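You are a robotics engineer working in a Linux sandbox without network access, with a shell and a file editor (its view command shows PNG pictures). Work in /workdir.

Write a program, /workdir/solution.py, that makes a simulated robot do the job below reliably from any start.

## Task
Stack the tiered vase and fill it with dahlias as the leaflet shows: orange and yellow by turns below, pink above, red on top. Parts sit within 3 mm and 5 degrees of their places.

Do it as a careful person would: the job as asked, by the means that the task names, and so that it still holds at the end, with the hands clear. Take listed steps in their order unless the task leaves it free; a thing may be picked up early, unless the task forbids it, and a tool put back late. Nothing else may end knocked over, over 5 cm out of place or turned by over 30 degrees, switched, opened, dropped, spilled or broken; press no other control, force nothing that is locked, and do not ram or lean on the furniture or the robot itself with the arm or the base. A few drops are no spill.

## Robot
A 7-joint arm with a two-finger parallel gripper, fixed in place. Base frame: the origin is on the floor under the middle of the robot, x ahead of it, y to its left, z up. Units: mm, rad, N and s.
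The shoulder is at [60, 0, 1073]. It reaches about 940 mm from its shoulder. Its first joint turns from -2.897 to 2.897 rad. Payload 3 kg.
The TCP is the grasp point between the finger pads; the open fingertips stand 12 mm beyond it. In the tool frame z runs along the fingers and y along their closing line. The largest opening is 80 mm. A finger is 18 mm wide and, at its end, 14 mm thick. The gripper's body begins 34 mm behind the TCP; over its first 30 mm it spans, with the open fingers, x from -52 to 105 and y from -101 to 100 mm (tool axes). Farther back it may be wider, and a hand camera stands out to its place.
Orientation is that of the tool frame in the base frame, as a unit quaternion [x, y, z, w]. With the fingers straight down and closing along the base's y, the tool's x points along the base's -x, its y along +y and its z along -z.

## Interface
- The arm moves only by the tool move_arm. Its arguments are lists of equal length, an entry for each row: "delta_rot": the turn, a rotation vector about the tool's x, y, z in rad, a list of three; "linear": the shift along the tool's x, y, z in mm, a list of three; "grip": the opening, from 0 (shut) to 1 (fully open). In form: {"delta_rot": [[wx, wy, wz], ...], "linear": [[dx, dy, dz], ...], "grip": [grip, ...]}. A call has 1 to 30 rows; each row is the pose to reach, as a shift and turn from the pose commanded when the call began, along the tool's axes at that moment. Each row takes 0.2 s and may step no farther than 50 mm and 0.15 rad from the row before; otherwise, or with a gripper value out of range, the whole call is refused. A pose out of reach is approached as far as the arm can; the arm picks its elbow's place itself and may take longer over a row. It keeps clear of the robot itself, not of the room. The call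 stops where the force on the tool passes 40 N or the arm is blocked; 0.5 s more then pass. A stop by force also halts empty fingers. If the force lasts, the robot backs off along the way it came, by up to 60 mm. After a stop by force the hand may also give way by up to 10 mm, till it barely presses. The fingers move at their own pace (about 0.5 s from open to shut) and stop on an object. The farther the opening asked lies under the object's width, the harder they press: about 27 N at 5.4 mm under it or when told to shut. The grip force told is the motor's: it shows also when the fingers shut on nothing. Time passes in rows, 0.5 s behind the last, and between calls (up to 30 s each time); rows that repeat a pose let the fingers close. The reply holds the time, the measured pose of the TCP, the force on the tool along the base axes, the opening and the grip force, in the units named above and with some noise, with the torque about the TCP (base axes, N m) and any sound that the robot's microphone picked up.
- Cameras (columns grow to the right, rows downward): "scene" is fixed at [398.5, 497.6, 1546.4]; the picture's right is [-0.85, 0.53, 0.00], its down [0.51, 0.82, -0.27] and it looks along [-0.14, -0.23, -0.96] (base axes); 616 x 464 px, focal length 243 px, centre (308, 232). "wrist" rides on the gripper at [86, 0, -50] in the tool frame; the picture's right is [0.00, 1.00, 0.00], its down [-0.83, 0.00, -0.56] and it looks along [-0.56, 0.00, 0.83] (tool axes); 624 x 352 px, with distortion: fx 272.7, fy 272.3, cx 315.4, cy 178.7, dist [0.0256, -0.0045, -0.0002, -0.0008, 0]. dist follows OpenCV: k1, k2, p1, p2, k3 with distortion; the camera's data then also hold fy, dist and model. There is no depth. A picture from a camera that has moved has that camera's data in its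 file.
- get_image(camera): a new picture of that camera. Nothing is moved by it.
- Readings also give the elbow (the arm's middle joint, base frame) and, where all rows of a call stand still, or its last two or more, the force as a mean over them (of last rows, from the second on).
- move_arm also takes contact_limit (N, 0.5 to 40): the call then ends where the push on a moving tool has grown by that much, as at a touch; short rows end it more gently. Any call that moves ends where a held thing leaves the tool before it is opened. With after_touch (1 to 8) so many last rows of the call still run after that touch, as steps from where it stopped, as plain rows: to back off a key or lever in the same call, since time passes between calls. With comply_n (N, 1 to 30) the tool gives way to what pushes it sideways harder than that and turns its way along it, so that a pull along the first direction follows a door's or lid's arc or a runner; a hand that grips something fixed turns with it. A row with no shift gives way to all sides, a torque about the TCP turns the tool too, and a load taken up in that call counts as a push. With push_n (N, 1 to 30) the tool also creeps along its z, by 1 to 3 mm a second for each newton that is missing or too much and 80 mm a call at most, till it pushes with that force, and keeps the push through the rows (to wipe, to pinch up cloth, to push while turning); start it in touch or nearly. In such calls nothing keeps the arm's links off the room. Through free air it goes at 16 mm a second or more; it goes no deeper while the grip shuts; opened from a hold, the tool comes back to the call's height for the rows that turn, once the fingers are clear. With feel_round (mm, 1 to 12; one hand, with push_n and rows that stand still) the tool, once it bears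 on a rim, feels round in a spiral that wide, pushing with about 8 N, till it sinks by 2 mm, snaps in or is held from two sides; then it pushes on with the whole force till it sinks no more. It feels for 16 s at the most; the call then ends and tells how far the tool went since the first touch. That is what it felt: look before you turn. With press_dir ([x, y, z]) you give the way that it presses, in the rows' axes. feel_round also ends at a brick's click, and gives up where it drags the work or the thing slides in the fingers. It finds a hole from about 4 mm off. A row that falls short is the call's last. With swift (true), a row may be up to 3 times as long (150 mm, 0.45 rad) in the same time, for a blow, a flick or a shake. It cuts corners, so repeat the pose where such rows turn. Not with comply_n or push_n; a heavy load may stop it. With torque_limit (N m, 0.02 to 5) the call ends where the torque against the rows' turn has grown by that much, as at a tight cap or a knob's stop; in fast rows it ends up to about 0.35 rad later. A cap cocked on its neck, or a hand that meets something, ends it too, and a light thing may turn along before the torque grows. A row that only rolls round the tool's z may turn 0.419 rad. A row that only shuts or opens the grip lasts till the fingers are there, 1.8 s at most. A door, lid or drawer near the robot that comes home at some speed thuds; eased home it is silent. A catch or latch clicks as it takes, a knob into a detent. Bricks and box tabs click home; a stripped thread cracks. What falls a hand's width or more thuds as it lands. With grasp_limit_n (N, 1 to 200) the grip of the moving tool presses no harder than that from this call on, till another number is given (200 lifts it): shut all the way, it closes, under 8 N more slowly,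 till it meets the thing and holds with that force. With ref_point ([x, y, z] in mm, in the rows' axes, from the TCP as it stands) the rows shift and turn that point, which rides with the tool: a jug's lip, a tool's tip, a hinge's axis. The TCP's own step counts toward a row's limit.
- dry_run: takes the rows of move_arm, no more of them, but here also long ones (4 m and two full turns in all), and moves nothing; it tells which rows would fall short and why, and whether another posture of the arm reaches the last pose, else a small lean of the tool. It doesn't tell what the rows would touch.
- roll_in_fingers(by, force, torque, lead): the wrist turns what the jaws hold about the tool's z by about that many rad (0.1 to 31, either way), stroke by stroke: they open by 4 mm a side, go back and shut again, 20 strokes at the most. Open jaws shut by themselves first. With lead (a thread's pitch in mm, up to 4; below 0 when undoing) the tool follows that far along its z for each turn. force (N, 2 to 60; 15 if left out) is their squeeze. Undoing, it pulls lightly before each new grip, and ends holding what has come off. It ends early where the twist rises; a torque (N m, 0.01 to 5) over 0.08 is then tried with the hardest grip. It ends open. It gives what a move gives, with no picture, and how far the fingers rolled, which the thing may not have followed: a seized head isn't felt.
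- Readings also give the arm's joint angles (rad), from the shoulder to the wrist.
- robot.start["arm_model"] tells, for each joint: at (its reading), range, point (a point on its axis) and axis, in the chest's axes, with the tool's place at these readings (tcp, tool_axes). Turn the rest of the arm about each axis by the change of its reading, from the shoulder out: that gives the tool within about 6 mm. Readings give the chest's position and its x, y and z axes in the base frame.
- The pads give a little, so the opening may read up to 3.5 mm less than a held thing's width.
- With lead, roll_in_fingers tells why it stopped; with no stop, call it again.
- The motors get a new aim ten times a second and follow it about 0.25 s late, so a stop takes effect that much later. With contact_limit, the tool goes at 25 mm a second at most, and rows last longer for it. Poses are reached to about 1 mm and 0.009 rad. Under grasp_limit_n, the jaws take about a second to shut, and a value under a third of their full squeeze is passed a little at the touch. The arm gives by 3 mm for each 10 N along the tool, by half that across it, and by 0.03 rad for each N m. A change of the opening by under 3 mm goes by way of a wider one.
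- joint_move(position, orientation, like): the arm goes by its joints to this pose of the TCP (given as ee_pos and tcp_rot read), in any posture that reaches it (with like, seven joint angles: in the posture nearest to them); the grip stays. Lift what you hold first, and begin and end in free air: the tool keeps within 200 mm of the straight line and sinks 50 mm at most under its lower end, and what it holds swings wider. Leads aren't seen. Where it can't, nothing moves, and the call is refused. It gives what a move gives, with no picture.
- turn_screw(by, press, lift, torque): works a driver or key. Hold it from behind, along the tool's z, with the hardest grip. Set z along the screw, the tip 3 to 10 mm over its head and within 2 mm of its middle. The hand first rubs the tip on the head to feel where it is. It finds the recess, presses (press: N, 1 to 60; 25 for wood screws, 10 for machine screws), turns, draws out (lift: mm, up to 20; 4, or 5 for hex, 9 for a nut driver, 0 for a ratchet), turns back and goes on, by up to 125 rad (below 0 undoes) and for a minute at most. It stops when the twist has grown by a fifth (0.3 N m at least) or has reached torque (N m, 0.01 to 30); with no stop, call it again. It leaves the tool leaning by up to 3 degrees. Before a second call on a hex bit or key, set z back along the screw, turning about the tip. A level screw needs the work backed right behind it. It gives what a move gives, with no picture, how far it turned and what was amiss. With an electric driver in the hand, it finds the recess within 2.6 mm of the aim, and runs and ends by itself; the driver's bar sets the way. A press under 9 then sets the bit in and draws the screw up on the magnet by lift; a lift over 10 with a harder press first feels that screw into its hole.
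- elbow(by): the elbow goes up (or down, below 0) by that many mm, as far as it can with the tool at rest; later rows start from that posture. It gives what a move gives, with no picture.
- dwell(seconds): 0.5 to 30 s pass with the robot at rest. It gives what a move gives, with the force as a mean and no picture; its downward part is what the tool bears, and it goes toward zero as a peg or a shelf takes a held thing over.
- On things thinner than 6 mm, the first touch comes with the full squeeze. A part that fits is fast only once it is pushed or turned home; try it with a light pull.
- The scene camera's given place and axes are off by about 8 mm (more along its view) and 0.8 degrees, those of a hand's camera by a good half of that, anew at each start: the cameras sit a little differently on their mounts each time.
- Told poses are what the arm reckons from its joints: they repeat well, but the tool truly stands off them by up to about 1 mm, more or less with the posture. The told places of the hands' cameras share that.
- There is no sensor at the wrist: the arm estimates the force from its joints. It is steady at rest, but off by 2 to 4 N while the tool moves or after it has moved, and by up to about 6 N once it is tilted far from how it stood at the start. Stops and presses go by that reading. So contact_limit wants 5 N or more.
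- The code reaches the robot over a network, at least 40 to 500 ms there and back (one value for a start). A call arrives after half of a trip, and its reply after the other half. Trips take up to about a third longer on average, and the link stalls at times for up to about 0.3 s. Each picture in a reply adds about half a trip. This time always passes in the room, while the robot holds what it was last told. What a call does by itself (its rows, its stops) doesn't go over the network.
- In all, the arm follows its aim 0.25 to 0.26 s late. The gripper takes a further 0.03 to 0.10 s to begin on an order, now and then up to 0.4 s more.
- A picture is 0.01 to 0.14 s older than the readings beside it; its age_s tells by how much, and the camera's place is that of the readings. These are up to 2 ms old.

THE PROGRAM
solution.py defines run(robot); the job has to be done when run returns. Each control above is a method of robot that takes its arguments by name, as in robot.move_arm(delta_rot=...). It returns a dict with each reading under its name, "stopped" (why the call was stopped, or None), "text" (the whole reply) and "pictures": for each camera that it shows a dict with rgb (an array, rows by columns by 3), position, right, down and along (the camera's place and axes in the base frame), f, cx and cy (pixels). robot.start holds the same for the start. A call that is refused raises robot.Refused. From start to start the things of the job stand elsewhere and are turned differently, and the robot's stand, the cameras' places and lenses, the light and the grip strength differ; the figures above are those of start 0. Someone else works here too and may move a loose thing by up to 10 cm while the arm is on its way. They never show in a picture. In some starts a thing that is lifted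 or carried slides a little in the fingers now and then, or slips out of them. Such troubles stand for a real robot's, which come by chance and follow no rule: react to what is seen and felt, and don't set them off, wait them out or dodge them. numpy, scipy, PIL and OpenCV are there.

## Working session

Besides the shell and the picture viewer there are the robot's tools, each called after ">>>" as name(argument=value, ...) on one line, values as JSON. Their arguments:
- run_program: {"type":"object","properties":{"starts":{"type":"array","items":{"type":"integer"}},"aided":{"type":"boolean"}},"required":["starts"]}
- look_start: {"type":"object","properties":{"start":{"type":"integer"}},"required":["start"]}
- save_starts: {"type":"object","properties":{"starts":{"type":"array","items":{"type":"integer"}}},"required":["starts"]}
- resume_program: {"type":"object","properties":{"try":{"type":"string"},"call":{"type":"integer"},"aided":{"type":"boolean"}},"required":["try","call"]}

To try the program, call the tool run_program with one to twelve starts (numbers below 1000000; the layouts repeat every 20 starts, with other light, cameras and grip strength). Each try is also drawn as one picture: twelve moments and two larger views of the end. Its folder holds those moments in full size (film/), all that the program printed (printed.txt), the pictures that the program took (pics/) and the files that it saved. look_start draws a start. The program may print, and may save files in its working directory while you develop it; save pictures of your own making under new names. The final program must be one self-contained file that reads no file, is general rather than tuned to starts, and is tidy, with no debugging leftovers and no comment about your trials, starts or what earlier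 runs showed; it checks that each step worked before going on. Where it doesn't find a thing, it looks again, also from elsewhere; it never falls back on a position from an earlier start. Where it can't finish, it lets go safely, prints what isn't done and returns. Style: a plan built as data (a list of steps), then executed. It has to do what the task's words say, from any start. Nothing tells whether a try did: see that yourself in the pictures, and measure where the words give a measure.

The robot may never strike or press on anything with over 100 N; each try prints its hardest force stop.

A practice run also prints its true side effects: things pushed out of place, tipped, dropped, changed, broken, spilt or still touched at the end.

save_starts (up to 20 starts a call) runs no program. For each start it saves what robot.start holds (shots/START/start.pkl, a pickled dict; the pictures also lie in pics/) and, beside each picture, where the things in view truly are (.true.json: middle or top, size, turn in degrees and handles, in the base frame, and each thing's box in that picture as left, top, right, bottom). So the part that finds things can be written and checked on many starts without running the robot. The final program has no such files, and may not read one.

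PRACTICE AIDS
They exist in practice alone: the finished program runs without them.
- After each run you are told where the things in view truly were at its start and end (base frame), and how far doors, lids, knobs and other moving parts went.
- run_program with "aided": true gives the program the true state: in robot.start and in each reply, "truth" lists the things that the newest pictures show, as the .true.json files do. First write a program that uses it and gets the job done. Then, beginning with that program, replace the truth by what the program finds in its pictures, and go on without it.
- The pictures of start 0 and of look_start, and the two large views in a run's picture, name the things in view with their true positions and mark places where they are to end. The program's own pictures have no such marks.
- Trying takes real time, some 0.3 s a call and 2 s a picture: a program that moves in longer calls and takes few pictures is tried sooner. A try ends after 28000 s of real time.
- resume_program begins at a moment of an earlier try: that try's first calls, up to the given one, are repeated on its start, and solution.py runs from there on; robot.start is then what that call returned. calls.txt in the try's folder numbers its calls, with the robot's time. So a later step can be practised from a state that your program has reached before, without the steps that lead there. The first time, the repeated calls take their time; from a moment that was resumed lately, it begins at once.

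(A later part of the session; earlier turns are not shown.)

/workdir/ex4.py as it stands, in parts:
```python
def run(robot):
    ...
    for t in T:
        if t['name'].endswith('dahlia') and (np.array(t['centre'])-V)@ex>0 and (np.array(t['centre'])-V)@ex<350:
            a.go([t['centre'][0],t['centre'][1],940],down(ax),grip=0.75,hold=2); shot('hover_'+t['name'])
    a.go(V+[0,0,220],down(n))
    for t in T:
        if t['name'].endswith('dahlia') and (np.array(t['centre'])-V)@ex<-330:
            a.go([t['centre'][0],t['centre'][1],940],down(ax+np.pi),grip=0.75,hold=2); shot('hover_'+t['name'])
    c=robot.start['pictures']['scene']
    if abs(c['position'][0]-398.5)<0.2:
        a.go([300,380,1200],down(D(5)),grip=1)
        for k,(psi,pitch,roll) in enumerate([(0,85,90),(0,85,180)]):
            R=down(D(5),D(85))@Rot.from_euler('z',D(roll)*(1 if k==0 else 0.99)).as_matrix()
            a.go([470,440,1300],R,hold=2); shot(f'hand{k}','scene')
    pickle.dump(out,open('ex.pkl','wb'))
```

View /workdir/tmp/a.png

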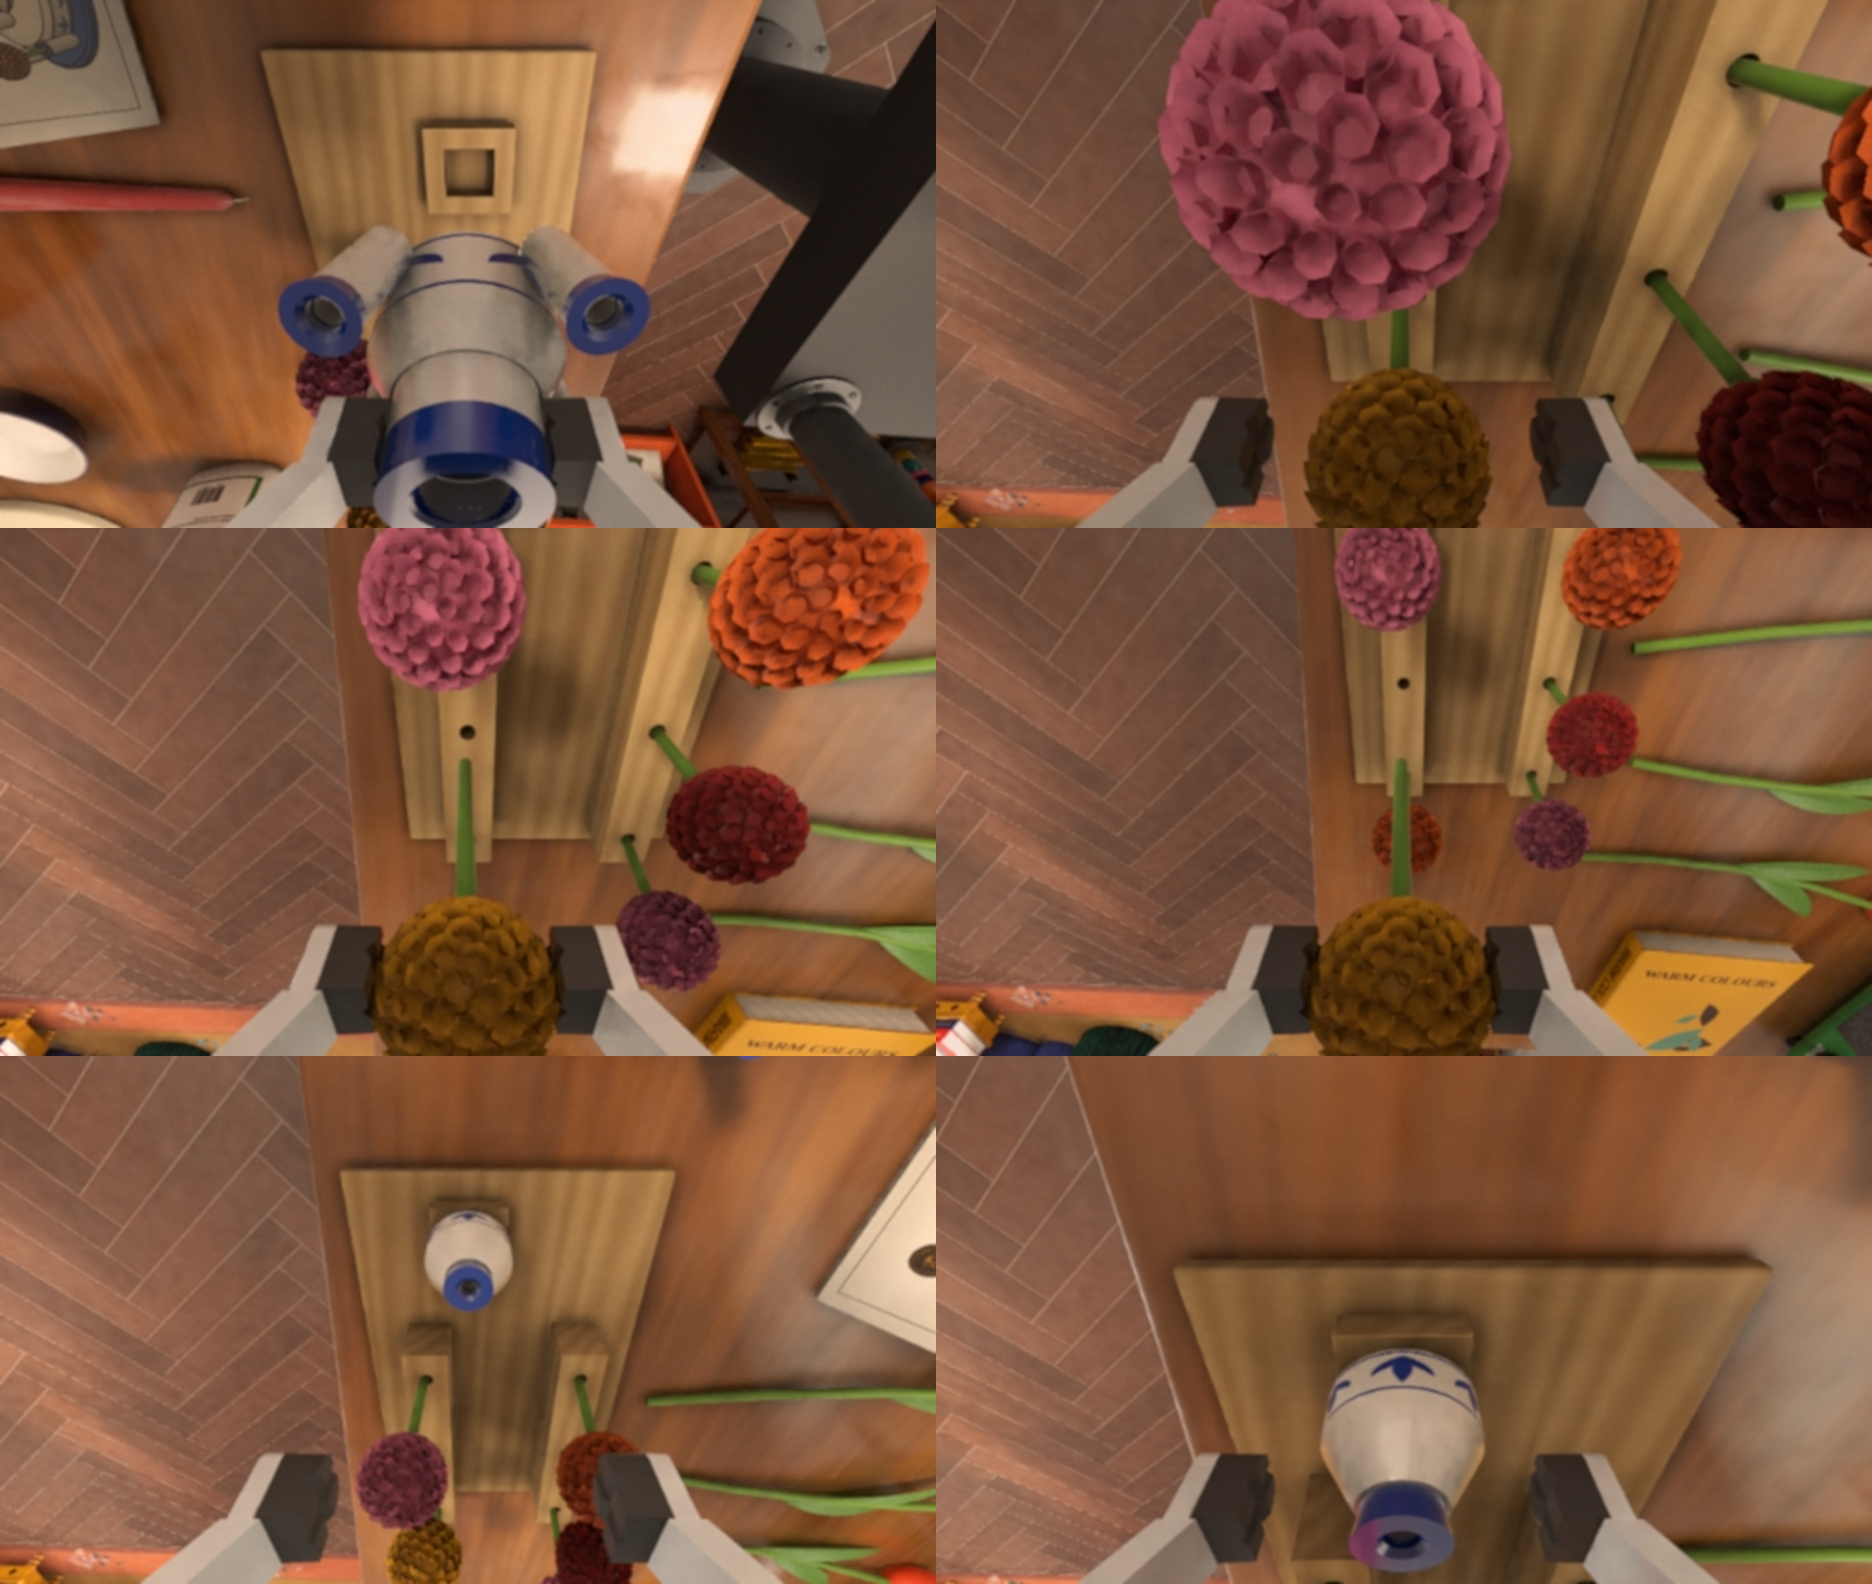

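```bash
mkdir -p /workdir/src && cd /workdir && cat > src/a_geo.py <<'EOF'
"""Stack the tiered vase and fill it with dahlias.

Every part is found by fitting its outline to pictures of the wrist camera, measured again in
the fingers, and steered into its hole by one picture that shows both the part and the hole.
Units are mm and rad.
"""
from collections import namedtuple

import cv2
import numpy as np
from scipy.ndimage import map_coordinates
from scipy.spatial.transform import Rotation

# ----------------------------------------------------------------------------- geometry

X, Y, Z = np.eye(3)
deg = np.radians
norm = np.linalg.norm


def unit(v):
    return v / norm(v, axis=-1, keepdims=True)


def turn(rotvec):
    return Rotation.from_rotvec(rotvec).as_matrix()


def rotvec_of(R):
    return Rotation.from_matrix(R).as_rotvec()


def heading(angle):
    """Level unit vector(s) of an azimuth."""
    return np.stack([np.cos(angle), np.sin(angle), np.zeros_like(angle)], -1)


def azimuth(v):
    return float(np.arctan2(v[1], v[0]))


def wrap(angle, period=2 * np.pi):
    return (angle + period / 2) % period - period / 2


def angle_between(a, b):
    return float(np.arctan2(norm(np.cross(a, b)), a @ b))


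def swing(a, b):
    """The shortest turn that takes direction a to direction b."""
    normal = np.cross(a, b)
    return turn(normal / max(norm(normal), 1e-12) * angle_between(a, b))


def circle(radius, count, z=0.0):
    return radius * heading(np.arange(count) * 2 * np.pi / count) + z * Z


class Pose:
    """A place p and axes R. Called on points, it takes them from its own frame to the outer one."""

    def __init__(self, p=(0, 0, 0), R=np.eye(3)):
        self.p, self.R = np.array(p, float), np.array(R, float)

    def __call__(self, points):
        return np.asarray(points, float) @ self.R.T + self.p

    def __matmul__(self, other):
        return Pose(self(other.p), self.R @ other.R)

    def inv(self):
        return Pose(-self.p @ self.R, self.R.T)

    def shifted(self, by):
        return Pose(self.p + by, self.R)

    @property
    def axis(self):
        return self.R[:, 2]


def upright(p, yaw=0.0):
    return Pose(p, turn(yaw * Z))


def fingers_down(facing, pitch=0.0):
    """Tool axes with the camera looking toward the azimuth `facing`; pitch tips the fingers that way."""
    return turn(facing * Z) @ turn(-pitch * Y) @ np.diag([-1.0, 1.0, -1.0])

EOF
cat > src/b_see.py <<'EOF'

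# ----------------------------------------------------------------------------- pictures

CAMERA_ON_TOOL = Pose((86.2, 0.0, -50.65), turn(-0.5972 * Y) @ turn(np.pi / 2 * Z))

# Colours as (log red/green, log green/blue) under white light.
PETALS = {'orange': (0.76, 0.52), 'yellow': (0.36, 1.02), 'pink': (0.60, -0.22), 'red': (0.97, 0.02)}
WOODS = ((0.30, 0.33), (0.18, 0.35), (0.0, 0.0), (0.25, 0.10))


class View:
    """A picture with its camera, corrected by the known mount error and colour cast."""

    def __init__(self, picture, mount=Pose(), cast=(0.0, 0.0)):
        axes = np.array([picture['right'], picture['down'], picture['along']], float).T
        self.told = Pose(picture['position'], Rotation.from_matrix(axes).as_matrix())
        self.tool = self.told @ CAMERA_ON_TOOL.inv()
        self.camera = self.told @ mount
        self.focal = np.array([picture['f'], picture.get('fy', picture['f'])], float)
        self.centre = np.array([picture['cx'], picture['cy']], float)
        self.dist = np.array(picture.get('dist', np.zeros(5)), float)
        self.rgb = cv2.GaussianBlur(np.asarray(picture['rgb'], np.float32), (0, 0), 0.6)
        log = np.log(cv2.GaussianBlur(self.rgb, (0, 0), 0.6) + 8)
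        self.chroma = (log[..., :2] - log[..., 1:] - cast).astype(np.float32)
        self.channels = {}

    def channel(self, name):
        """A map that is high on what it names: a ramp for outlines, or a 0..1 share for areas."""
        if name not in self.channels:
            red, green, blue = np.moveaxis(self.rgb, -1, 0)
            u, v = np.moveaxis(self.chroma, -1, 0)
            if name in PETALS:
                own = norm(self.chroma - PETALS[name], axis=-1)
                rivals = [c for key, c in PETALS.items() if key != name] + list(WOODS)
                other = np.min([norm(self.chroma - c, axis=-1) for c in rivals], axis=0)
                image = np.clip(0.5 + (other - own) / 0.4, 0, 1) * np.clip((0.65 - own) / 0.2, 0, 1)
            else:
                image = {
                    'blue edge': lambda: (blue - red) / 60,
                    'white edge': lambda: blue / 60,
                    'green edge': lambda: (green - np.maximum(red, blue)) / 40,
                    'blue': lambda: np.clip((0.05 - u - v) / 0.35, 0, 1) * (u < 0.1),
                    'white': lambda: np.clip(1.5 - np.hypot(u - 0.03, v - 0.04) / 0.2, 0, 1),
                    'green': lambda: np.clip(np.minimum(0.1 - u, v - 0.15) / 0.2, 0, 1),
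                    'grain': lambda: np.abs(np.log((red + 8) / cv2.GaussianBlur(red + 8, (0, 0), 2))),
                }[name]()
            self.channels[name] = image.astype(np.float32)
        return self.channels[name]

    def project(self, points):
        q = (points - self.camera.p) @ self.camera.R
        depth = np.maximum(q[..., 2], 1.0)
        x, y = np.clip(q[..., 0] / depth, -2, 2), np.clip(q[..., 1] / depth, -2, 2)
        k1, k2, p1, p2, _ = self.dist
        r2 = x * x + y * y
        gain = 1 + k1 * r2 + k2 * r2 * r2
        return np.stack([x * gain + 2 * p1 * x * y + p2 * (r2 + 2 * x * x),
                         y * gain + 2 * p2 * x * y + p1 * (r2 + 2 * y * y)], -1) * self.focal + self.centre

    def inside(self, pixels, margin=3):
        rows, columns = self.rgb.shape[:2]
        return ((pixels >= margin) & (pixels <= (columns - 1 - margin, rows - 1 - margin))).all(-1)

    def at(self, name, pixels, mode='constant'):
        return map_coordinates(self.channel(name), [pixels[..., 1], pixels[..., 0]], order=1, mode=mode)

    def sample(self, name, points):
        return self.at(name, self.project(points))


# ----------------------------------------------------------------------------- outlines

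# Points on an outline, the way along it, the way out of it, the channel that falls there, and
# how far (in pixels) a point's finding is trusted.
Edge = namedtuple('Edge', 'points along outward channel noise')
Fit = namedtuple('Fit', 'pose quality')


def ring_edge(seat, radius, eye, channel, count=24, depth=0.0, taper=0.0, noise=0.6):
    """Outline of a ring with its top face at the pose `seat`; with depth, of a short cone."""
    outward = circle(1.0, count) @ seat.R.T
    top = seat.p + radius * outward
    side_shows = ((depth * outward - taper * seat.axis) * (eye - top)).sum(-1) > 0
    points = top - side_shows[:, None] * (depth * seat.axis + taper * outward)
    return Edge(points, np.cross(seat.axis, outward), outward, channel, noise)


def rod_edge(start, end, radius, eye, channel, count=6, noise=0.8):
    along = unit(end - start)
    outward = np.repeat([[1.0], [-1.0]], count, 0) * unit(np.cross(along, eye - start))
    points = np.tile(np.linspace(start, end, count), (2, 1)) + radius * outward
    return Edge(points, np.tile(along, (2 * count, 1)), outward, channel, noise)


def ball_edge(centre, radius, eye, channel, count=40, noise=2.0):
    distance = norm(eye - centre)
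    toward = (eye - centre) / distance
    seat = Pose(centre + toward * radius ** 2 / distance, swing(Z, toward))
    return ring_edge(seat, radius * np.sqrt(max(1 - (radius / distance) ** 2, 0.01)), eye, channel,
                     count, noise=noise)


def part_of(edge, keep):
    return edge._replace(points=edge.points[keep], along=edge.along[keep], outward=edge.outward[keep])


def hidden(points, eye, balls):
    """Which points lie behind one of the balls (rows of x, y, z, radius)."""
    if not len(balls):
        return np.zeros(len(points), bool)
    rays, centres = points - eye, balls[:, :3] - eye
    length = norm(rays, axis=-1, keepdims=True)
    along = rays @ centres.T / length
    miss = (centres ** 2).sum(-1) - along ** 2
    return ((miss < balls[:, 3] ** 2) & (along < length - 0.5 * balls[:, 3])).any(-1)


def trace(view, edges, pose, reach, balls):
    """Looks across the outline for the picture's edges.

    Returns, for the points that should show: their places, their normals in the picture, how far
    along these the edge was found, whether it was found, and the noise.
    """
    steps = np.arange(-reach - 1, reach + 1.01, 0.5)
    parts = []
    for edge in edges:
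        points = pose(edge.points)
        pixels = view.project(points)
        tangent = view.project(points + 0.1 * edge.along @ pose.R.T) - pixels
        normal = unit(tangent[:, ::-1] * (1, -1) + 1e-9)
        outward = view.project(points + 0.1 * edge.outward @ pose.R.T) - pixels
        normal *= np.where((outward * normal).sum(-1, keepdims=True) < 0, -1, 1)
        profile = view.at(edge.channel, pixels[:, None] + normal[:, None] * steps[:, None], 'nearest')
        fall = profile[:, :-2] - profile[:, 2:]
        peak = np.clip((fall * (1 - 0.3 * (steps[1:-1] / reach) ** 2)).argmax(-1), 1, len(steps) - 4)
        before, best, after = (fall[np.arange(len(peak)), peak + k] for k in (-1, 0, 1))
        fine = 0.5 * (before - after) / np.minimum(before - 2 * best + after, -1e-6)
        found = (best > 0.07) & (np.abs(fine) < 1.5)
        offset = steps[1:-1][peak] + 0.5 * np.clip(fine, -1, 1)
        shows = view.inside(pixels) & ~hidden(points, view.camera.p, balls)
        parts.append([a[shows] for a in (points, normal, offset, found, np.full(len(peak), edge.noise))])
    return [np.concatenate(column) for column in zip(*parts)]


def fit(views, outline, guess, spread, reaches=(6, 4, 3, 2, 2), axes=np.eye(3), balls=(), start=None,
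        mount_spread=None):
    """Moves a pose until outline(eye) lies on the edges in the views.

    spread: how far the pose may be off the guess, as three shifts and three turns along `axes`.
    With mount_spread the camera's place on the tool is fitted too, and set in the views.
    The quality is the share of the outline that lies on an edge.
    """
    prior = 1 / np.r_[spread, mount_spread if mount_spread is not None else np.full(6, 1e-6)] ** 2
    pose, quality = start or guess, 0.0
    mount = views[0].told.inv() @ views[0].camera
    for reach in reaches:
        rows, offsets, noises, expected = [], [], [], 0
        for view in views:
            edges = outline(pose.inv()(view.camera.p))
            points, normal, offset, found, noise = trace(view, edges, pose, reach, balls)
            q = view.camera.inv()(points)
            slope = normal * view.focal / q[:, 2:]
            slope = np.c_[slope, -(slope * q[:, :2]).sum(-1) / q[:, 2]]
            pull = slope @ view.camera.R.T
            rows.append(np.c_[pull @ axes, np.cross(points - pose.p, pull) @ axes,
                              -slope, -np.cross(q, slope)][found])
            offsets.append(offset[found])
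            noises.append(noise[found])
            expected += len(found)
        J, offset, noise = map(np.concatenate, (rows, offsets, noises))
        state = np.r_[(pose.p - guess.p) @ axes, rotvec_of(pose.R @ guess.R.T) @ axes,
                      mount.p, rotvec_of(mount.R)]
        if mount_spread is None:
            state[6:] = 0
        step = np.zeros(12)
        for scale in (reach, reach / 2, reach / 4, reach / 5):
            miss = (offset - J @ step) / np.maximum(scale, 0.7 * noise)
            weight = 1 / noise ** 2 / (1 + miss ** 2) ** 1.5
            step = np.linalg.solve(J.T @ (J * weight[:, None]) + np.diag(prior),
                                   J.T @ (weight * offset) - prior * state)
        pose = Pose(pose.p + axes @ step[:3], turn(axes @ step[3:6]) @ pose.R)
        quality = (np.abs(offset - J @ step) < 0.7 + 0.5 * noise).sum() / max(expected, 20)
        if mount_spread is not None:
            mount = mount @ Pose(step[6:9], turn(step[9:]))
            for view in views:
                view.camera = view.told @ mount
    return Fit(pose, float(quality))


def search(view, probes, centre, span, yaws=(0.0,), cell=3.0, count=3):
    """The best upright poses, at the height of `centre` and within `span` of it, for a pattern.

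    probes: (points on the thing, channel, weight). Returns (score, pose) pairs, best first.
    """
    half = int(span / cell)
    margin = int(max(np.abs(points[:, :2]).max() for points, _, _ in probes) * 1.42 / cell) + 2
    ticks = np.arange(-half - margin, half + margin + 1) * cell
    plane = centre + ticks[:, None, None] * X + ticks[None, :, None] * Y
    scores = np.zeros((len(yaws), 2 * half + 1, 2 * half + 1), np.float32)
    for points, channel, weight in probes:
        layer = view.sample(channel, plane + points[0, 2] * Z) * (weight / len(points))
        for score, yaw in zip(scores, yaws):
            for i, j in np.rint((points @ turn(yaw * Z).T)[:, :2] / cell).astype(int) + margin:
                score += layer[i:i + 2 * half + 1, j:j + 2 * half + 1]
    best, which = scores.max(0), scores.argmax(0)
    peaks = []
    for _ in range(count):
        i, j = np.unravel_index(best.argmax(), best.shape)
        place = centre + cell * ((i - half) * X + (j - half) * Y)
        peaks.append((float(best[i, j]), upright(place, yaws[which[i, j]])))
        cv2.circle(best, (int(j), int(i)), int(28 / cell), -9.0, -1)
    return peaks

EOF
cat > src/c_parts.py <<'EOF'

# ----------------------------------------------------------------------------- the parts

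TABLE = 760.0
RACK_FLOOR = TABLE + 9.0
HEAD_RADIUS, STEM_RADIUS, STEM_LENGTH = 20.5, 2.6, 98.0     # the length: head's middle to tip
STANDING = (20, 20, 0.4, 0.002, 0.002, 0.2)                 # spread for a thing that stands level


def spout_mouths(count, first, radius, height, lean):
    return [Pose(radius * heading(a) + height * Z, turn(a * Z) @ turn(lean * Y))
            for a in first + np.arange(count) * 2 * np.pi / count]


def spout_edges(mouths, eye):
    rims = [ring_edge(m, 9.25, eye, 'blue edge', depth=5.0, taper=1.9) for m in mouths]
    return rims + [rod_edge(m(-11 * Z), m(-26 * Z), 7.9, eye, 'white edge', 4, 1.2) for m in mouths]


def rim_probes(mouths):
    return np.vstack([m.p + circle(6.5, 4) for m in mouths])


class Vase:
    """The bottom tier; its origin is on the table, and its x runs through a spout and squares the hole."""
    name = 'vase'
    mouths = spout_mouths(6, 0.0, 81.2, 63.4, deg(17.2))
    face = 52.3
    yaws = deg(np.arange(0, 60, 4))
    probes = [(circle(73, 24, 9), 'blue', 1.0), (circle(40, 16, face), 'white', 0.7),
              (rim_probes(mouths), 'blue', 0.5), (circle(104, 24, 2), 'blue', -1.0),
              (circle(104, 24, 2), 'white', -0.7), (circle(45, 16, face), 'blue', -0.7)]
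    balls = np.vstack([np.c_[circle(33, 8, 26), np.full(8, 27.0)]] + [[*m(-6 * Z), 9.5] for m in mouths])

    @classmethod
    def outline(cls, eye):
        foot = ring_edge(Pose(8 * Z), 85.2, eye, 'blue edge', 72, noise=0.8)
        behind_body = hidden(foot.points, eye, cls.balls)
        return spout_edges(cls.mouths, eye) + [part_of(foot, ~behind_body)]

    @classmethod
    def hole(cls, eye):
        sides = [turn(k * np.pi / 2 * Z) for k in range(4)]
        line = np.linspace((13.15, -9, cls.face), (13.15, 9, cls.face), 10)
        return [Edge(line @ R.T, np.tile(R[:, 1], (10, 1)), np.tile(-R[:, 0], (10, 1)), 'white edge', 0.6)
                for R in sides]


class SpoutedTier:
    """The middle tier; its origin is at the bottom of its square peg."""
    name = 'spouted tier'
    mouths = spout_mouths(4, deg(45), 41.76, 62.3, deg(14))
    face = 84.0
    yaws = deg(np.arange(0, 90, 6))
    probes = [(circle(14.5, 12, face), 'blue', 1.0), (rim_probes(mouths), 'blue', 1.0),
              (circle(22, 12, 50), 'white', 0.4), (circle(62, 16, 30), 'white', -0.7),
              (circle(62, 16, 62), 'blue', -1.0), (circle(38, 4, 62), 'blue', -0.5)]
    balls = np.array([[0, 0, 24, 23], [0, 0, 45, 24], [0, 0, 68, 19]] + [[*m(-6 * Z), 9.5] for m in mouths])

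    @classmethod
    def outline(cls, eye):
        top = Pose(cls.face * Z)
        hole = ring_edge(top, 10.77, eye, 'blue edge', 36)
        hole = part_of(hole._replace(outward=-hole.outward), hole.outward @ eye > 0)
        edges = [part_of(e, ~hidden(e.points, eye, cls.balls[:3])) for e in spout_edges(cls.mouths, eye)]
        return edges + [ring_edge(top, 18.0, eye, 'blue edge', 48, depth=10.0), hole]


class TopTier:
    """The little bottle on top; its origin is at the bottom of its round peg."""
    name = 'top tier'
    face = 58.0
    mouths = [Pose(face * Z)]
    yaws = (0.0,)
    probes = [(circle(8, 8, face), 'blue', 1.0), (circle(17, 12, 33), 'white', 0.9),
              (circle(31, 16, 26), 'white', -0.8), (circle(24, 16, 50), 'blue', -1.0)]
    balls = np.array([[0, 0, 26, 21.5], [0, 0, 50, 12]])

    @classmethod
    def outline(cls, eye):
        collar = ring_edge(Pose(cls.face * Z), 11.0, eye, 'blue edge', 32)
        belly = ring_edge(Pose(33.5 * Z), 21.2, eye, 'white edge', 48, depth=15.5)
        return [collar, part_of(belly, ~hidden(belly.points, eye, cls.balls[1:]))]


def find_part(view, part, centre, span, balls=()):
    """The best fit of a part that stands upright near `centre`."""
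    fits = [fit([view], part.outline, pose, STANDING, balls=balls)
            for score, pose in search(view, part.probes, centre, span, part.yaws) if score > 0.5]
    return max(fits, key=lambda f: f.quality, default=Fit(None, 0.0))


def head_outline(colour):
    return lambda eye: [ball_edge(np.zeros(3), HEAD_RADIUS, eye, colour)]


def find_heads(view, colour, centre, span):
    """Fits of the dahlia heads of a colour that lie near the height of `centre`."""
    disc = np.vstack([circle(7, 6), circle(14, 12)])
    probes = [(disc, colour, 1.0), (circle(30, 16), colour, -0.8)]
    fits = []
    for score, pose in search(view, probes, centre, span, count=6):
        if score > 0.45:
            head = fit([view], head_outline(colour), pose, (15, 15, 25, 1e-3, 1e-3, 1e-3), (7, 5, 4, 3))
            grain = np.median(view.sample('grain', head.pose(disc)))
            fits.append((head, score, grain))
    return fits

EOF
cat src/a_geo.py src/b_see.py src/c_parts.py > core.py
cat > t1.py <<'EOF'
from core import *
import pickle, json, time
np.set_printoptions(precision=2,suppress=True,linewidth=200)
print(CAMERA_ON_TOOL.R)
for s in range(20):
    st=pickle.load(open(f'shots/{s}/start.pkl','rb'))
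    T=json.load(open(f'shots/{s}/pics/000_scene.true.json'))['things']
    v=View(st['pictures']['scene']); t=time.time()
    pk=search(v,Vase.probes,np.array([200,0,TABLE]),850,cell=8)
    tr=[x for x in T if x['name']=='tiered vase']
    c=np.array(tr[0]['centre'][:2]) if tr else np.zeros(2)
    print(s,c,[(round(a,2),(p.p[:2]-c).round().tolist()) for a,p in pk],round(time.time()-t,2))
EOF
python t1.py
```

```text
[[ 0.   -0.83 -0.56]
 [ 1.    0.    0.  ]
 [ 0.   -0.56  0.83]]
0 [283. 561.] [(1.63, [-19.0, 15.0]), (0.81, [5.0, 23.0]), (0.77, [-11.0, -9.0])] 0.03
1 [582. 155.] [(1.28, [-14.0, -3.0]), (0.95, [-22.0, -27.0]), (0.57, [-46.0, -11.0])] 0.02
2 [303. 583.] [(1.59, [17.0, -15.0]), (0.95, [-7.0, -23.0]), (0.57, [25.0, -39.0])] 0.03
3 [605. 227.] [(1.08, [3.0, 13.0]), (0.92, [27.0, 21.0]), (0.76, [-13.0, -11.0])] 0.03
4 [267. 536.] [(1.05, [-3.0, -16.0]), (0.85, [-11.0, 8.0]), (0.74, [-11.0, -40.0])] 0.03
5 [286. 541.] [(1.44, [-6.0, 3.0]), (0.63, [-14.0, -21.0]), (0.61, [18.0, -5.0])] 0.03
6 [277. 548.] [(1.63, [-5.0, -4.0]), (0.95, [3.0, 20.0]), (0.61, [51.0, -1204.0])] 0.03
7 [286. 562.] [(1.54, [2.0, -2.0]), (0.72, [-22.0, -10.0]), (0.61, [10.0, 22.0])] 0.03
8 [243. 568.] [(1.19, [-11.0, -16.0]), (0.97, [-19.0, 8.0]), (0.75, [13.0, -8.0])] 0.02
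9 [272. 534.] [(1.6, [-8.0, 2.0]), (0.65, [16.0, 10.0]), (0.61, [-16.0, 26.0])] 0.02
10 [285. 531.] [(1.55, [3.0, 5.0]), (0.82, [-5.0, 29.0]), (0.71, [-21.0, -3.0])] 0.02
11 [593. 224.] [(1.11, [15.0, -32.0]), (0.71, [23.0, -56.0]), (0.69, [23.0, -8.0])] 0.02
12 [304. 547.] [(1.05, [-8.0, 5.0]), (0.72, [8.0, -19.0]), (0.71, [-8.0, -43.0])] 0.03
13 [281. 559.] [(1.14, [15.0, -15.0]), (0.85, [23.0, 9.0]), (0.8, [7.0, -39.0])] 0.03
14 [573. 181.] [(1.16, [3.0, -5.0]), (0.85, [-5.0, -29.0]), (0.73, [-21.0, 3.0])] 0.03
15 [271. 533.] [(1.62, [1.0, -13.0]), (0.6, [-599.0, 179.0]), (0.58, [25.0, -21.0])] 0.03
16 [ 544. -273.] [(1.19, [8.0, 9.0]), (0.92, [0.0, -15.0]), (0.77, [-16.0, 17.0])] 0.03
17 [557. 175.] [(1.12, [11.0, -15.0]), (0.77, [3.0, -39.0]), (0.76, [19.0, 9.0])] 0.03
18 [254. 573.] [(1.51, [2.0, -5.0]), (0.65, [26.0, 3.0]), (0.53, [-118.0, 179.0])] 0.04
19 [271. 518.] [(1.1, [-7.0, -30.0]), (0.85, [1.0, -6.0]), (0.72, [17.0, -54.0])] 0.03
```

```bash
cd /workdir && cat > t2.py <<'EOF'
from core import *
import pickle, json, time
np.set_printoptions(precision=1,suppress=True,linewidth=200)
def tr(T,n): return [x for x in T if x['name']==n]
out={}
for s in [0,1,2,16,4,5,6,10,13,14]:
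    o=pickle.load(open(f'runs/007_start{s}/ex.pkl','rb'))
    P={t:r for t,r,l in o}; t0=time.time()
    T={(x['name'],tuple(x['centre'])):x for t,r,l in o for x in r['truth']}.values()
    tv=tr(T,'tiered vase')[0]
    v=View(P['survey']['pictures']['wrist'])
    f=find_part(v,Vase,np.r_[np.array(tv['centre'][:2])+20,TABLE],120)
    views=[View(P[t]['pictures']['wrist']) for t in P if t.startswith('vase')]
    g=fit(views+[v],Vase.outline,f.pose,STANDING,(8,6,4,3,2,2),mount_spread=[4,4,4,.01,.01,.01])
    mount=v.told.inv()@v.camera
    hs=[fit(views,Vase.hole,g.pose@upright((0,0,0),deg(60*k)),[.1,.1,.1,1e-3,1e-3,1e-3],(2,)).quality for k in range(3)]
    pose=g.pose@upright((0,0,0),deg(60*np.argmax(hs)))
    cast=np.median([w.chroma[tuple(np.rint(w.project(pose(circle(38,24,52)))).astype(int).T[::-1])] for w in views],axis=(0,1))
    print(s,'q',round(f.quality,2),round(g.quality,2),'d0',f.pose.p-g.pose.p,'err',g.pose.p-np.r_[tv['centre'][:2],760],round(np.degrees(wrap(azimuth(pose.R[:,0])-deg(tv['yaw']),np.pi)),1),'hole',np.round(hs,2).tolist(),'mount',mount.p,np.round(np.degrees(rotvec_of(mount.R)),2).tolist(),'cast',cast.round(2).tolist(),round(time.time()-t0,1))
    out[s]=(mount.p,mount.R,cast)
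    for part,z in((SpoutedTier,769),(TopTier,769)):
        t=tr(T,part.name)[0]; L=[]
        for tag in('survey','left' if part is SpoutedTier else 'right'):
            w=View(P[tag]['pictures']['wrist'],mount,cast)
            c=np.r_[pose.p[:2],z]
            pk=search(w,part.probes,c,420,part.yaws)
            f=find_part(w,part,c,420)
            L.append(f"{[round(a,2) for a,b in pk]} q{f.quality:.2f} {f.pose.p-np.r_[t['centre'][:2],z]} {np.degrees(wrap(azimuth(f.pose.R[:,0])-deg(t['yaw']),np.pi/2)):.1f}" if f.pose else 'none')
        print('    ',part.name,L)
pickle.dump(out,open('tmp/mounts.pkl','wb'))
EOF
python t2.py
```

```text
0 q 0.87 0.88 d0 [ 3.7 -0.6  0.1] err [ 0.8  0.4 -0.1] 0.2 hole [0.21, 0.22, 1.0] mount [ 1.1  0.9 -0.6] [0.06, 0.37, -0.34] cast [0.10999999940395355, 0.11999999731779099] 0.3
     spouted tier ['[2.22, 0.98, 0.94] q0.86 [ 0.8 -0.8 -0.1] 0.6', '[2.23, 1.22, 1.21] q0.86 [ 0.5  0.7 -0.4] 0.6']
     top tier ['[1.65, 0.81, 0.78] q0.95 [ 1.4  1.1 -0.1] -3.8', '[1.72, 0.85, 0.8] q0.88 [ 1.4 -0.4 -0.1] -5.4']
1 q 0.9 0.89 d0 [3.5 3.  1.1] err [ 0.8  1.  -0.8] 0.2 hole [0.25, 0.21, 1.0] mount [ 1.  -4.5 -0.1] [-0.0, -0.03, 0.09] cast [-0.03999999910593033, 0.009999999776482582] 0.3
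     spouted tier ['[2.07, 0.95, 0.95] q0.87 [ 0.1  0.3 -0. ] 0.8', '[2.08, 1.21, 1.18] q0.88 [ 0.1  1.  -0.2] 0.6']
     top tier ['[1.63, 0.94, 0.92] q1.00 [ 0.9  1.7 -0. ] -42.9', '[1.67, 0.86, 0.81] q0.93 [ 0.9  1.  -0. ] -44.7']
2 q 0.85 0.87 d0 [ 6.4 -2.6  0.2] err [0.8 0.4 0.3] -0.4 hole [0.99, 0.22, 0.25] mount [2.2 1.2 2.3] [-0.14, 0.55, -0.15] cast [-0.03999999910593033, 0.0] 0.3
     spouted tier ['[2.22, 1.04, 0.93] q0.82 [0.4 1.  0.1] 0.0', '[2.13, 1.21, 1.01] q0.85 [ 0.1  1.2 -0.2] -0.1']
     top tier ['[1.63, 0.85, 0.85] q0.95 [ 0.5  0.3 -0.1] 4.1', '[1.72, 0.9, 0.75] q0.89 [ 0.7 -0.4 -0.1] 2.4']
16 q 0.87 0.9 d0 [ 3.6 -1.7  0.8] err [-0.  -0.4  0.1] 0.4 hole [0.23, 1.0, 0.22] mount [ 0.2 -4.7  4.3] [-0.15, 0.19, 0.08] cast [0.05999999865889549, 0.09000000357627869] 0.3
     spouted tier ['[2.29, 0.93, 0.89] q0.86 [-0.4 -0.4 -0. ] -0.3', '[2.25, 1.14, 1.06] q0.89 [-0.3 -0.4 -0.1] -0.2']
     top tier ['[1.49, 0.85, 0.82] q0.93 [-0.6 -0.1 -0. ] 4.9', '[1.66, 0.86, 0.85] q0.90 [-0.9 -0.1 -0. ] 3.7']
4 q 0.88 0.89 d0 [-1.2  2.3  1.3] err [-0.5  0.6 -0.4] 0.5 hole [0.99, 0.22, 0.23] mount [-4. -3.  5.] [-0.05, 0.36, 0.05] cast [-0.009999999776482582, -0.0] 0.3
     spouted tier ['[2.2, 0.97, 0.95] q0.83 [-0.8  0.2  0. ] 0.2', '[2.04, 1.17, 1.0] q0.87 [-0.6  0.1 -0.3] 0.1']
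     top tier ['[1.6, 0.87, 0.86] q0.95 [-0.9  0.  -0.1] 0.5', '[1.65, 0.87, 0.85] q0.91 [-0.6  0.5 -0.1] -1.1']
5 q 0.84 0.88 d0 [ 0.7 -2.7 -0.4] err [ 1.1 -1.3 -0.5] -0.4 hole [0.26, 0.2, 1.0] mount [-1.1 -0.3 -3.1] [-0.42, 0.22, 0.13] cast [0.0, 0.0] 0.3
     spouted tier ['[2.1, 0.91, 0.83] q0.85 [ 0.6 -0.3 -0.1] -0.1', '[2.15, 1.11, 0.9] q0.87 [ 0.3 -0.1 -0.3] -0.1']
     top tier ['[1.59, 0.89, 0.86] q0.97 [ 0.6 -1.  -0.1] 4.6', '[1.6, 0.84, 0.79] q0.88 [ 1.1 -1.  -0.1] 2.6']
6 q 0.78 0.58 d0 [ 2.9 -7.1 -0.2] err [ 3.9 -3.9 -0.6] 0.5 hole [0.18, 0.18, 0.49] mount [-0.6  3.6 -4.6] [-0.43, 0.44, 0.16] cast [-0.0, 0.05000000074505806] 0.3
     spouted tier ['[2.27, 0.98, 0.93] q0.87 [ 4.5 -4.5 -0.1] -0.3', '[2.26, 1.23, 1.09] q0.86 [ 4.2 -3.8 -0.3] -0.4']
     top tier ['[1.64, 0.86, 0.82] q0.97 [ 4.2 -3.4 -0.1] 2.1', '[1.64, 0.88, 0.78] q0.94 [ 4.5 -3.7 -0.1] 0.6']
10 q 0.75 0.89 d0 [-4.7 -2.3 -0.8] err [ 0.3 -0.1  0.1] -0.3 hole [0.98, 0.2, 0.23] mount [-4.7  3.6 -8.5] [0.16, 0.02, -0.39] cast [-0.019999999552965164, 0.019999999552965164] 0.2
     spouted tier ['[2.15, 0.99, 0.96] q0.87 [ 0.2 -0.  -0. ] 0.6', '[2.14, 1.2, 1.08] q0.88 [ 0.3  1.1 -0.2] 0.5']
     top tier ['[1.6, 0.86, 0.85] q0.93 [ 0.3  0.4 -0.1] -2.2', '[1.72, 0.77, 0.75] q0.91 [ 0.3 -0.6 -0.1] -3.4']
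13 q 0.74 0.89 d0 [3.  3.3 1.5] err [-0.2  0.1 -0.7] 0.4 hole [0.22, 0.21, 1.0] mount [ 0.8 -1.7  7.1] [0.27, 0.32, 0.15] cast [0.0, 0.029999999329447746] 0.3
     spouted tier ['[2.25, 0.97, 0.95] q0.84 [ 0.3 -0.4 -0.1] -0.2', '[2.24, 1.09, 1.09] q0.84 [-0.  -0.1 -0.3] -0.1']
     top tier ['[1.65, 0.83, 0.83] q0.93 [ 0.1  0.3 -0.1] 2.5', '[1.71, 0.88, 0.84] q0.91 [ 0.3  0.2 -0.1] 0.8']
14 q 0.59 0.89 d0 [1.2 1.  1.2] err [-0.5 -0.4 -0.5] -0.3 hole [0.2, 0.23, 1.0] mount [ 0.7 -1.7  9.5] [0.09, -0.13, -0.55] cast [0.0, 0.0] 0.3
     spouted tier ['[2.22, 0.93, 0.93] q0.89 [-0.9  0.3 -0. ] 0.1', '[2.17, 1.2, 1.1] q0.89 [-0.5  0.6 -0.2] 0.2']
     top tier ['[1.6, 0.87, 0.85] q0.96 [-0.9 -0.2 -0. ] 43.0', '[1.71, 0.94, 0.86] q0.93 [-1.  -0.4 -0.1] 41.7']
```

```bash
cd /workdir && cat > t3.py <<'EOF'
from core import *
import pickle, json, time
np.set_printoptions(precision=1,suppress=True,linewidth=200)
def tr(T,n): return [x for x in T if x['name']==n]
out={}
for s in [0,1,2,16,4,5,6,10,13,14]:
    o=pickle.load(open(f'runs/007_start{s}/ex.pkl','rb'))
    P={t:r for t,r,l in o}; t0=time.time()
    T={(x['name'],tuple(x['centre'])):x for t,r,l in o for x in r['truth']}.values()
    tv=tr(T,'tiered vase')[0]
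    v=View(P['survey']['pictures']['wrist'])
    f=find_part(v,Vase,np.r_[np.array(tv['centre'][:2])+20,TABLE],120)
    views=[View(P[t]['pictures']['wrist']) for t in P if t.startswith('vase')]
    g=fit(views+[v],Vase.outline,f.pose,STANDING,(16,12,10,8,6,4,3,2,2),mount_spread=[5,5,7,.008,.008,.008])
    mount=v.told.inv()@v.camera
    hs=[fit(views,Vase.hole,g.pose@upright((0,0,0),deg(60*k)),[.1,.1,.1,1e-3,1e-3,1e-3],(2,)).quality for k in range(3)]
    pose=g.pose@upright((0,0,0),deg(60*np.argmax(hs)))
    cast=np.median([w.chroma[tuple(np.rint(w.project(pose(circle(38,24,52)))).astype(int).T[::-1])] for w in views],axis=(0,1))
    print(s,len(tr(T,'tiered vase')),'q',round(f.quality,2),round(g.quality,2),'err',g.pose.p-np.r_[tv['centre'][:2],760],'mount',mount.p,np.round(np.degrees(rotvec_of(mount.R)),2).tolist(),[ (fit([w],Vase.outline,pose,STANDING).pose.p-pose.p).round(1).tolist() for w in views])
    out[s]=(mount.p,mount.R,cast)
    for tag in('survey','left','right'):
        w=View(P[tag]['pictures']['wrist'],mount,cast); L=[]
        for col in PETALS:
            for h,sc,gr in find_heads(w,col,np.r_[pose.p[:2],869],560):
                tt=tr(T,col+' dahlia'); d=[h.pose.p-np.r_[x['centre'][:2],869] for x in tt]; d=min(d,key=lambda d:norm(d[:2]))
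                L.append(f"{col[0]}{'' if norm(d[:2])<12 else '!!'} s{sc:.2f} q{h.quality:.2f} g{gr:.3f} {d[0]:.0f},{d[1]:.0f},{d[2]:.0f}")
        if s in(0,2,6,13): print('   ',tag,' | '.join(L))
pickle.dump(out,open('tmp/mounts.pkl','wb'))
EOF
python t3.py
```

```text
0 1 q 0.87 0.88 err [ 0.8  0.4 -0.1] mount [ 1.1  0.9 -0.6] [0.06, 0.37, -0.34] [[-0.1, -0.1, 0.0], [0.0, 0.1, -0.1], [-0.1, -0.0, 0.2], [0.0, -0.1, -0.3]]
    survey o s1.00 q1.00 g0.021 4,2,-5 | o s0.97 q1.00 g0.041 -11,3,-12 | o!! s0.51 q0.40 g0.031 82,200,-9 | o!! s0.46 q0.25 g0.027 174,286,-3 | y s0.97 q0.93 g0.033 6,2,-3 | y!! s0.70 q0.29 g0.014 173,280,9 | y!! s0.69 q0.44 g0.017 202,345,-11 | y!! s0.63 q0.38 g0.019 164,344,-8 | y!! s0.55 q0.26 g0.007 161,251,-8 | y!! s0.53 q0.43 g0.015 170,317,11 | p!! s1.00 q1.00 g0.047 -14,3,-16 | p!! s1.00 q1.00 g0.042 -13,6,-17 | p s1.00 q1.00 g0.034 11,1,-14 | p!! s0.90 q1.00 g0.029 15,4,-12 | r!! s1.00 q1.00 g0.020 24,12,-22
    left o s1.00 q1.00 g0.035 -1,1,-5 | o!! s0.57 q0.38 g0.008 21,181,-5 | o!! s0.47 q0.50 g0.007 23,171,-1 | y s1.00 q1.00 g0.044 -2,-2,-5 | y s1.00 q0.97 g0.041 1,-3,1 | p s1.00 q1.00 g0.070 -0,2,-10 | p s1.00 q1.00 g0.035 1,2,-6
    right o s1.00 q1.00 g0.032 -1,0,-7 | o s1.00 q0.97 g0.028 3,2,-1 | y s1.00 q1.00 g0.023 3,1,-5 | y!! s0.70 q0.33 g0.009 211,214,4 | y!! s0.48 q0.20 g0.001 239,232,0 | p s1.00 q1.00 g0.045 0,-2,-10 | p s1.00 q1.00 g0.022 6,2,-9 | r s0.98 q1.00 g0.045 5,10,-20
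1 1 q 0.9 0.89 err [ 0.8  1.  -0.8] mount [ 1.  -4.6 -0.1] [-0.0, -0.03, 0.09] [[0.1, 0.0, 0.0], [-0.1, 0.0, -0.1], [-0.2, -0.3, 0.1], [0.1, 0.1, 0.0]]
2 1 q 0.85 0.87 err [0.8 0.4 0.3] mount [2.2 1.2 2.3] [-0.14, 0.55, -0.14] [[-0.1, 0.1, 0.0], [-0.0, -0.0, -0.5], [0.2, -0.4, 0.3], [-0.1, -0.0, 0.1]]
    survey o s1.00 q1.00 g0.025 6,1,-7 | o!! s0.99 q1.00 g0.042 -15,7,-16 | o!! s0.52 q0.28 g0.035 132,293,-2 | y s1.00 q0.97 g0.037 3,1,-0 | y s0.93 q1.00 g0.048 -9,2,-8 | y!! s0.74 q0.38 g0.019 175,345,2 | y!! s0.70 q0.30 g0.018 164,317,10 | y!! s0.57 q0.06 g0.002 149,295,9 | p!! s1.00 q1.00 g0.059 -20,6,-23 | p!! s1.00 q1.00 g0.043 -11,7,-16 | p s1.00 q1.00 g0.027 10,-1,-13 | p s0.82 q0.25 g0.029 -10,-2,-3 | r!! s1.00 q1.00 g0.025 21,7,-20
    left o s1.00 q1.00 g0.034 -1,3,-9 | o!! s0.49 q0.40 g0.009 -26,165,-10 | y s1.00 q1.00 g0.066 -4,-0,-8 | y s1.00 q1.00 g0.032 -5,3,-9 | p s1.00 q1.00 g0.035 0,2,-10 | p s1.00 q1.00 g0.020 1,2,-5
    right o s1.00 q1.00 g0.028 1,-0,-9 | o s1.00 q1.00 g0.032 4,0,-3 | y s1.00 q1.00 g0.041 3,0,-5 | y!! s0.63 q0.28 g0.002 243,287,-4 | y!! s0.59 q0.28 g0.017 202,254,3 | y!! s0.50 q0.30 g0.006 194,227,11 | p s1.00 q0.97 g0.039 1,-4,-9 | p s1.00 q1.00 g0.022 4,-2,-4 | r s1.00 q1.00 g0.031 6,4,-14
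16 1 q 0.87 0.9 err [-0.  -0.4  0.1] mount [ 0.2 -4.7  4.3] [-0.15, 0.19, 0.08] [[-0.0, -0.0, -0.0], [0.0, 0.0, -0.1], [-0.2, 0.1, 0.1], [0.0, -0.1, 0.1]]
4 1 q 0.88 0.89 err [-0.5  0.6 -0.4] mount [-4. -3.  5.] [-0.05, 0.36, 0.05] [[0.1, -0.1, -0.0], [-0.1, 0.1, -0.1], [-0.0, -0.1, -0.0], [0.1, 0.0, 0.1]]
5 1 q 0.84 0.89 err [ 1.1 -1.3 -0.5] mount [-1.1 -0.3 -3.1] [-0.42, 0.22, 0.13] [[-0.1, 0.1, 0.2], [-0.1, -0.0, -0.3], [0.2, -0.0, -0.0], [-0.1, 0.0, 0.1]]
6 1 q 0.78 0.91 err [-0.3 -0.2  0.1] mount [ 3.5  7.  -4.3] [-0.45, 0.42, 0.45] [[0.1, 0.0, -0.1], [-0.1, -0.0, -0.1], [0.1, -0.2, 0.2], [-0.0, 0.1, -0.0]]
    survey o s1.00 q1.00 g0.032 -0,-3,1 | o s0.90 q1.00 g0.115 -7,2,-5 | y s0.99 q0.97 g0.051 0,-1,1 | y s0.98 q1.00 g0.101 1,-2,2 | y!! s0.90 q0.50 g0.016 177,341,-10 | y!! s0.64 q0.25 g0.009 168,313,-3 | y!! s0.45 q0.33 g0.010 165,285,-2 | p s1.00 q1.00 g0.049 7,-1,-10 | p s1.00 q1.00 g0.081 -10,5,-12 | p!! s0.99 q1.00 g0.091 -14,5,-14 | p s0.99 q1.00 g0.044 4,-2,-4 | r s0.98 q1.00 g0.045 10,3,-9
    left o s1.00 q1.00 g0.043 -0,-1,-2 | o!! s0.61 q0.59 g0.008 17,177,-2 | y s1.00 q1.00 g0.081 -1,-1,-1 | y s1.00 q1.00 g0.068 1,-3,3 | p s1.00 q1.00 g0.079 -1,2,-6 | p s1.00 q1.00 g0.039 1,1,-5
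    right o s1.00 q1.00 g0.053 2,0,0 | o s1.00 q1.00 g0.062 -0,0,-5 | y s1.00 q1.00 g0.078 2,1,-1 | y!! s0.61 q0.42 g0.005 219,217,4 | y!! s0.47 q0.30 g0.022 216,197,12 | p s1.00 q1.00 g0.089 -1,-2,-7 | p s1.00 q1.00 g0.039 1,-1,-3 | r s0.99 q1.00 g0.034 3,5,-9
10 1 q 0.75 0.89 err [ 0.3 -0.1  0.1] mount [-4.7  3.6 -8.5] [0.16, 0.02, -0.38] [[-0.0, -0.0, 0.2], [-0.0, -0.0, -0.1], [-0.1, -0.3, 0.3], [-0.0, 0.1, -0.3]]
13 1 q 0.74 0.89 err [-0.2  0.1 -0.7] mount [ 0.8 -1.7  7.1] [0.27, 0.31, 0.15] [[-0.1, 0.0, -0.0], [0.0, 0.1, -0.2], [0.1, -0.1, -0.0], [0.0, -0.1, 0.1]]
    survey o s1.00 q1.00 g0.015 5,1,-7 | o s0.97 q1.00 g0.045 -11,3,-12 | o!! s0.60 q0.97 g0.016 160,324,-15 | o!! s0.59 q0.72 g0.017 141,303,1 | y s1.00 q1.00 g0.027 6,1,-4 | y s0.95 q1.00 g0.058 -8,-0,-7 | y!! s0.88 q0.39 g0.016 161,352,-10 | y!! s0.66 q0.41 g0.014 144,336,2 | p!! s1.00 q1.00 g0.049 -17,4,-20 | p s1.00 q1.00 g0.056 -11,4,-15 | p s1.00 q1.00 g0.031 10,-0,-14 | p s0.83 q0.26 g0.023 -11,0,-1 | r!! s1.00 q1.00 g0.022 16,7,-16
    left o s1.00 q1.00 g0.036 -1,1,-8 | o!! s0.64 q0.77 g0.013 -15,171,-5 | y s1.00 q1.00 g0.067 -2,-2,-6 | y s1.00 q1.00 g0.056 -3,-0,-6 | p s1.00 q1.00 g0.050 1,1,-9 | p s1.00 q1.00 g0.035 1,0,-6
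    right o s1.00 q1.00 g0.040 -1,1,-9 | o s1.00 q1.00 g0.043 2,1,-3 | y s1.00 q1.00 g0.034 2,1,-4 | y!! s0.59 q0.33 g0.024 202,249,7 | y!! s0.56 q0.15 g0.002 232,276,-2 | y!! s0.53 q0.30 g0.019 199,210,6 | p s1.00 q1.00 g0.035 -0,-2,-8 | p s1.00 q1.00 g0.023 2,-0,-5 | r s0.99 q1.00 g0.035 3,5,-12
14 1 q 0.59 0.89 err [-0.5 -0.4 -0.6] mount [ 0.7 -1.8  9.6] [0.09, -0.13, -0.55] [[0.1, -0.0, -0.0], [0.1, -0.0, 0.1], [-0.2, 0.0, -0.2], [-0.1, 0.1, -0.0]]
```

```bash
cd /workdir
python - <<'EOF'
import pickle, numpy as np
st=pickle.load(open('/workdir/shots/0/start.pkl','rb'))
print(st.keys())
m=st['arm_model']; print(m)
EOF
```

```text
dict_keys(['stopped', 'text', 'clock', 'ee_pos', 'tcp_rot', 'wrist_force', 'moment', 'finger_gap', 'grasp_force', 'joint angles', 'elbow', 'chest position', 'chest axes', 'pictures', 'arm_model'])
{'at': [0.16371, -0.50265, 0.01169, 2.59461, 0.00611, 1.04964, 0.17069], 'range': [[-2.86234, 2.86234], [-1.72788, 1.72788], [-2.86234, 2.86234], [0.10472, 3.03687], [-2.86234, 2.86234], [-0.57596, 3.12414], [-3.64774, 2.07694]], 'point': [[60.0, 0.0, 0.0], [60.0, 0.0, 0.0], [-90.2, -24.8, 276.9], [-19.0, -12.1, 316.7], [349.6, 52.0, 197.0], [349.6, 52.0, 197.0], [436.3, 66.9, 90.0]], 'axis': [[0.0, 0.0, 1.0], [-0.1629, 0.9866, 0.0], [-0.4753, -0.0785, 0.8763], [-0.1729, 0.9849, -0.0056], [0.8546, 0.1472, -0.4979], [-0.17, 0.9854, -0.0004], [0.0, -0.0004, -1.0]], 'slides': [False, False, False, False, False, False, False], 'tcp': [436.3, 66.8, -10.0], 'tool_axes': [[-1.0, -0.0001, 0.0], [-0.0001, 1.0, -0.0004], [0.0, -0.0004, -1.0]]}
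```

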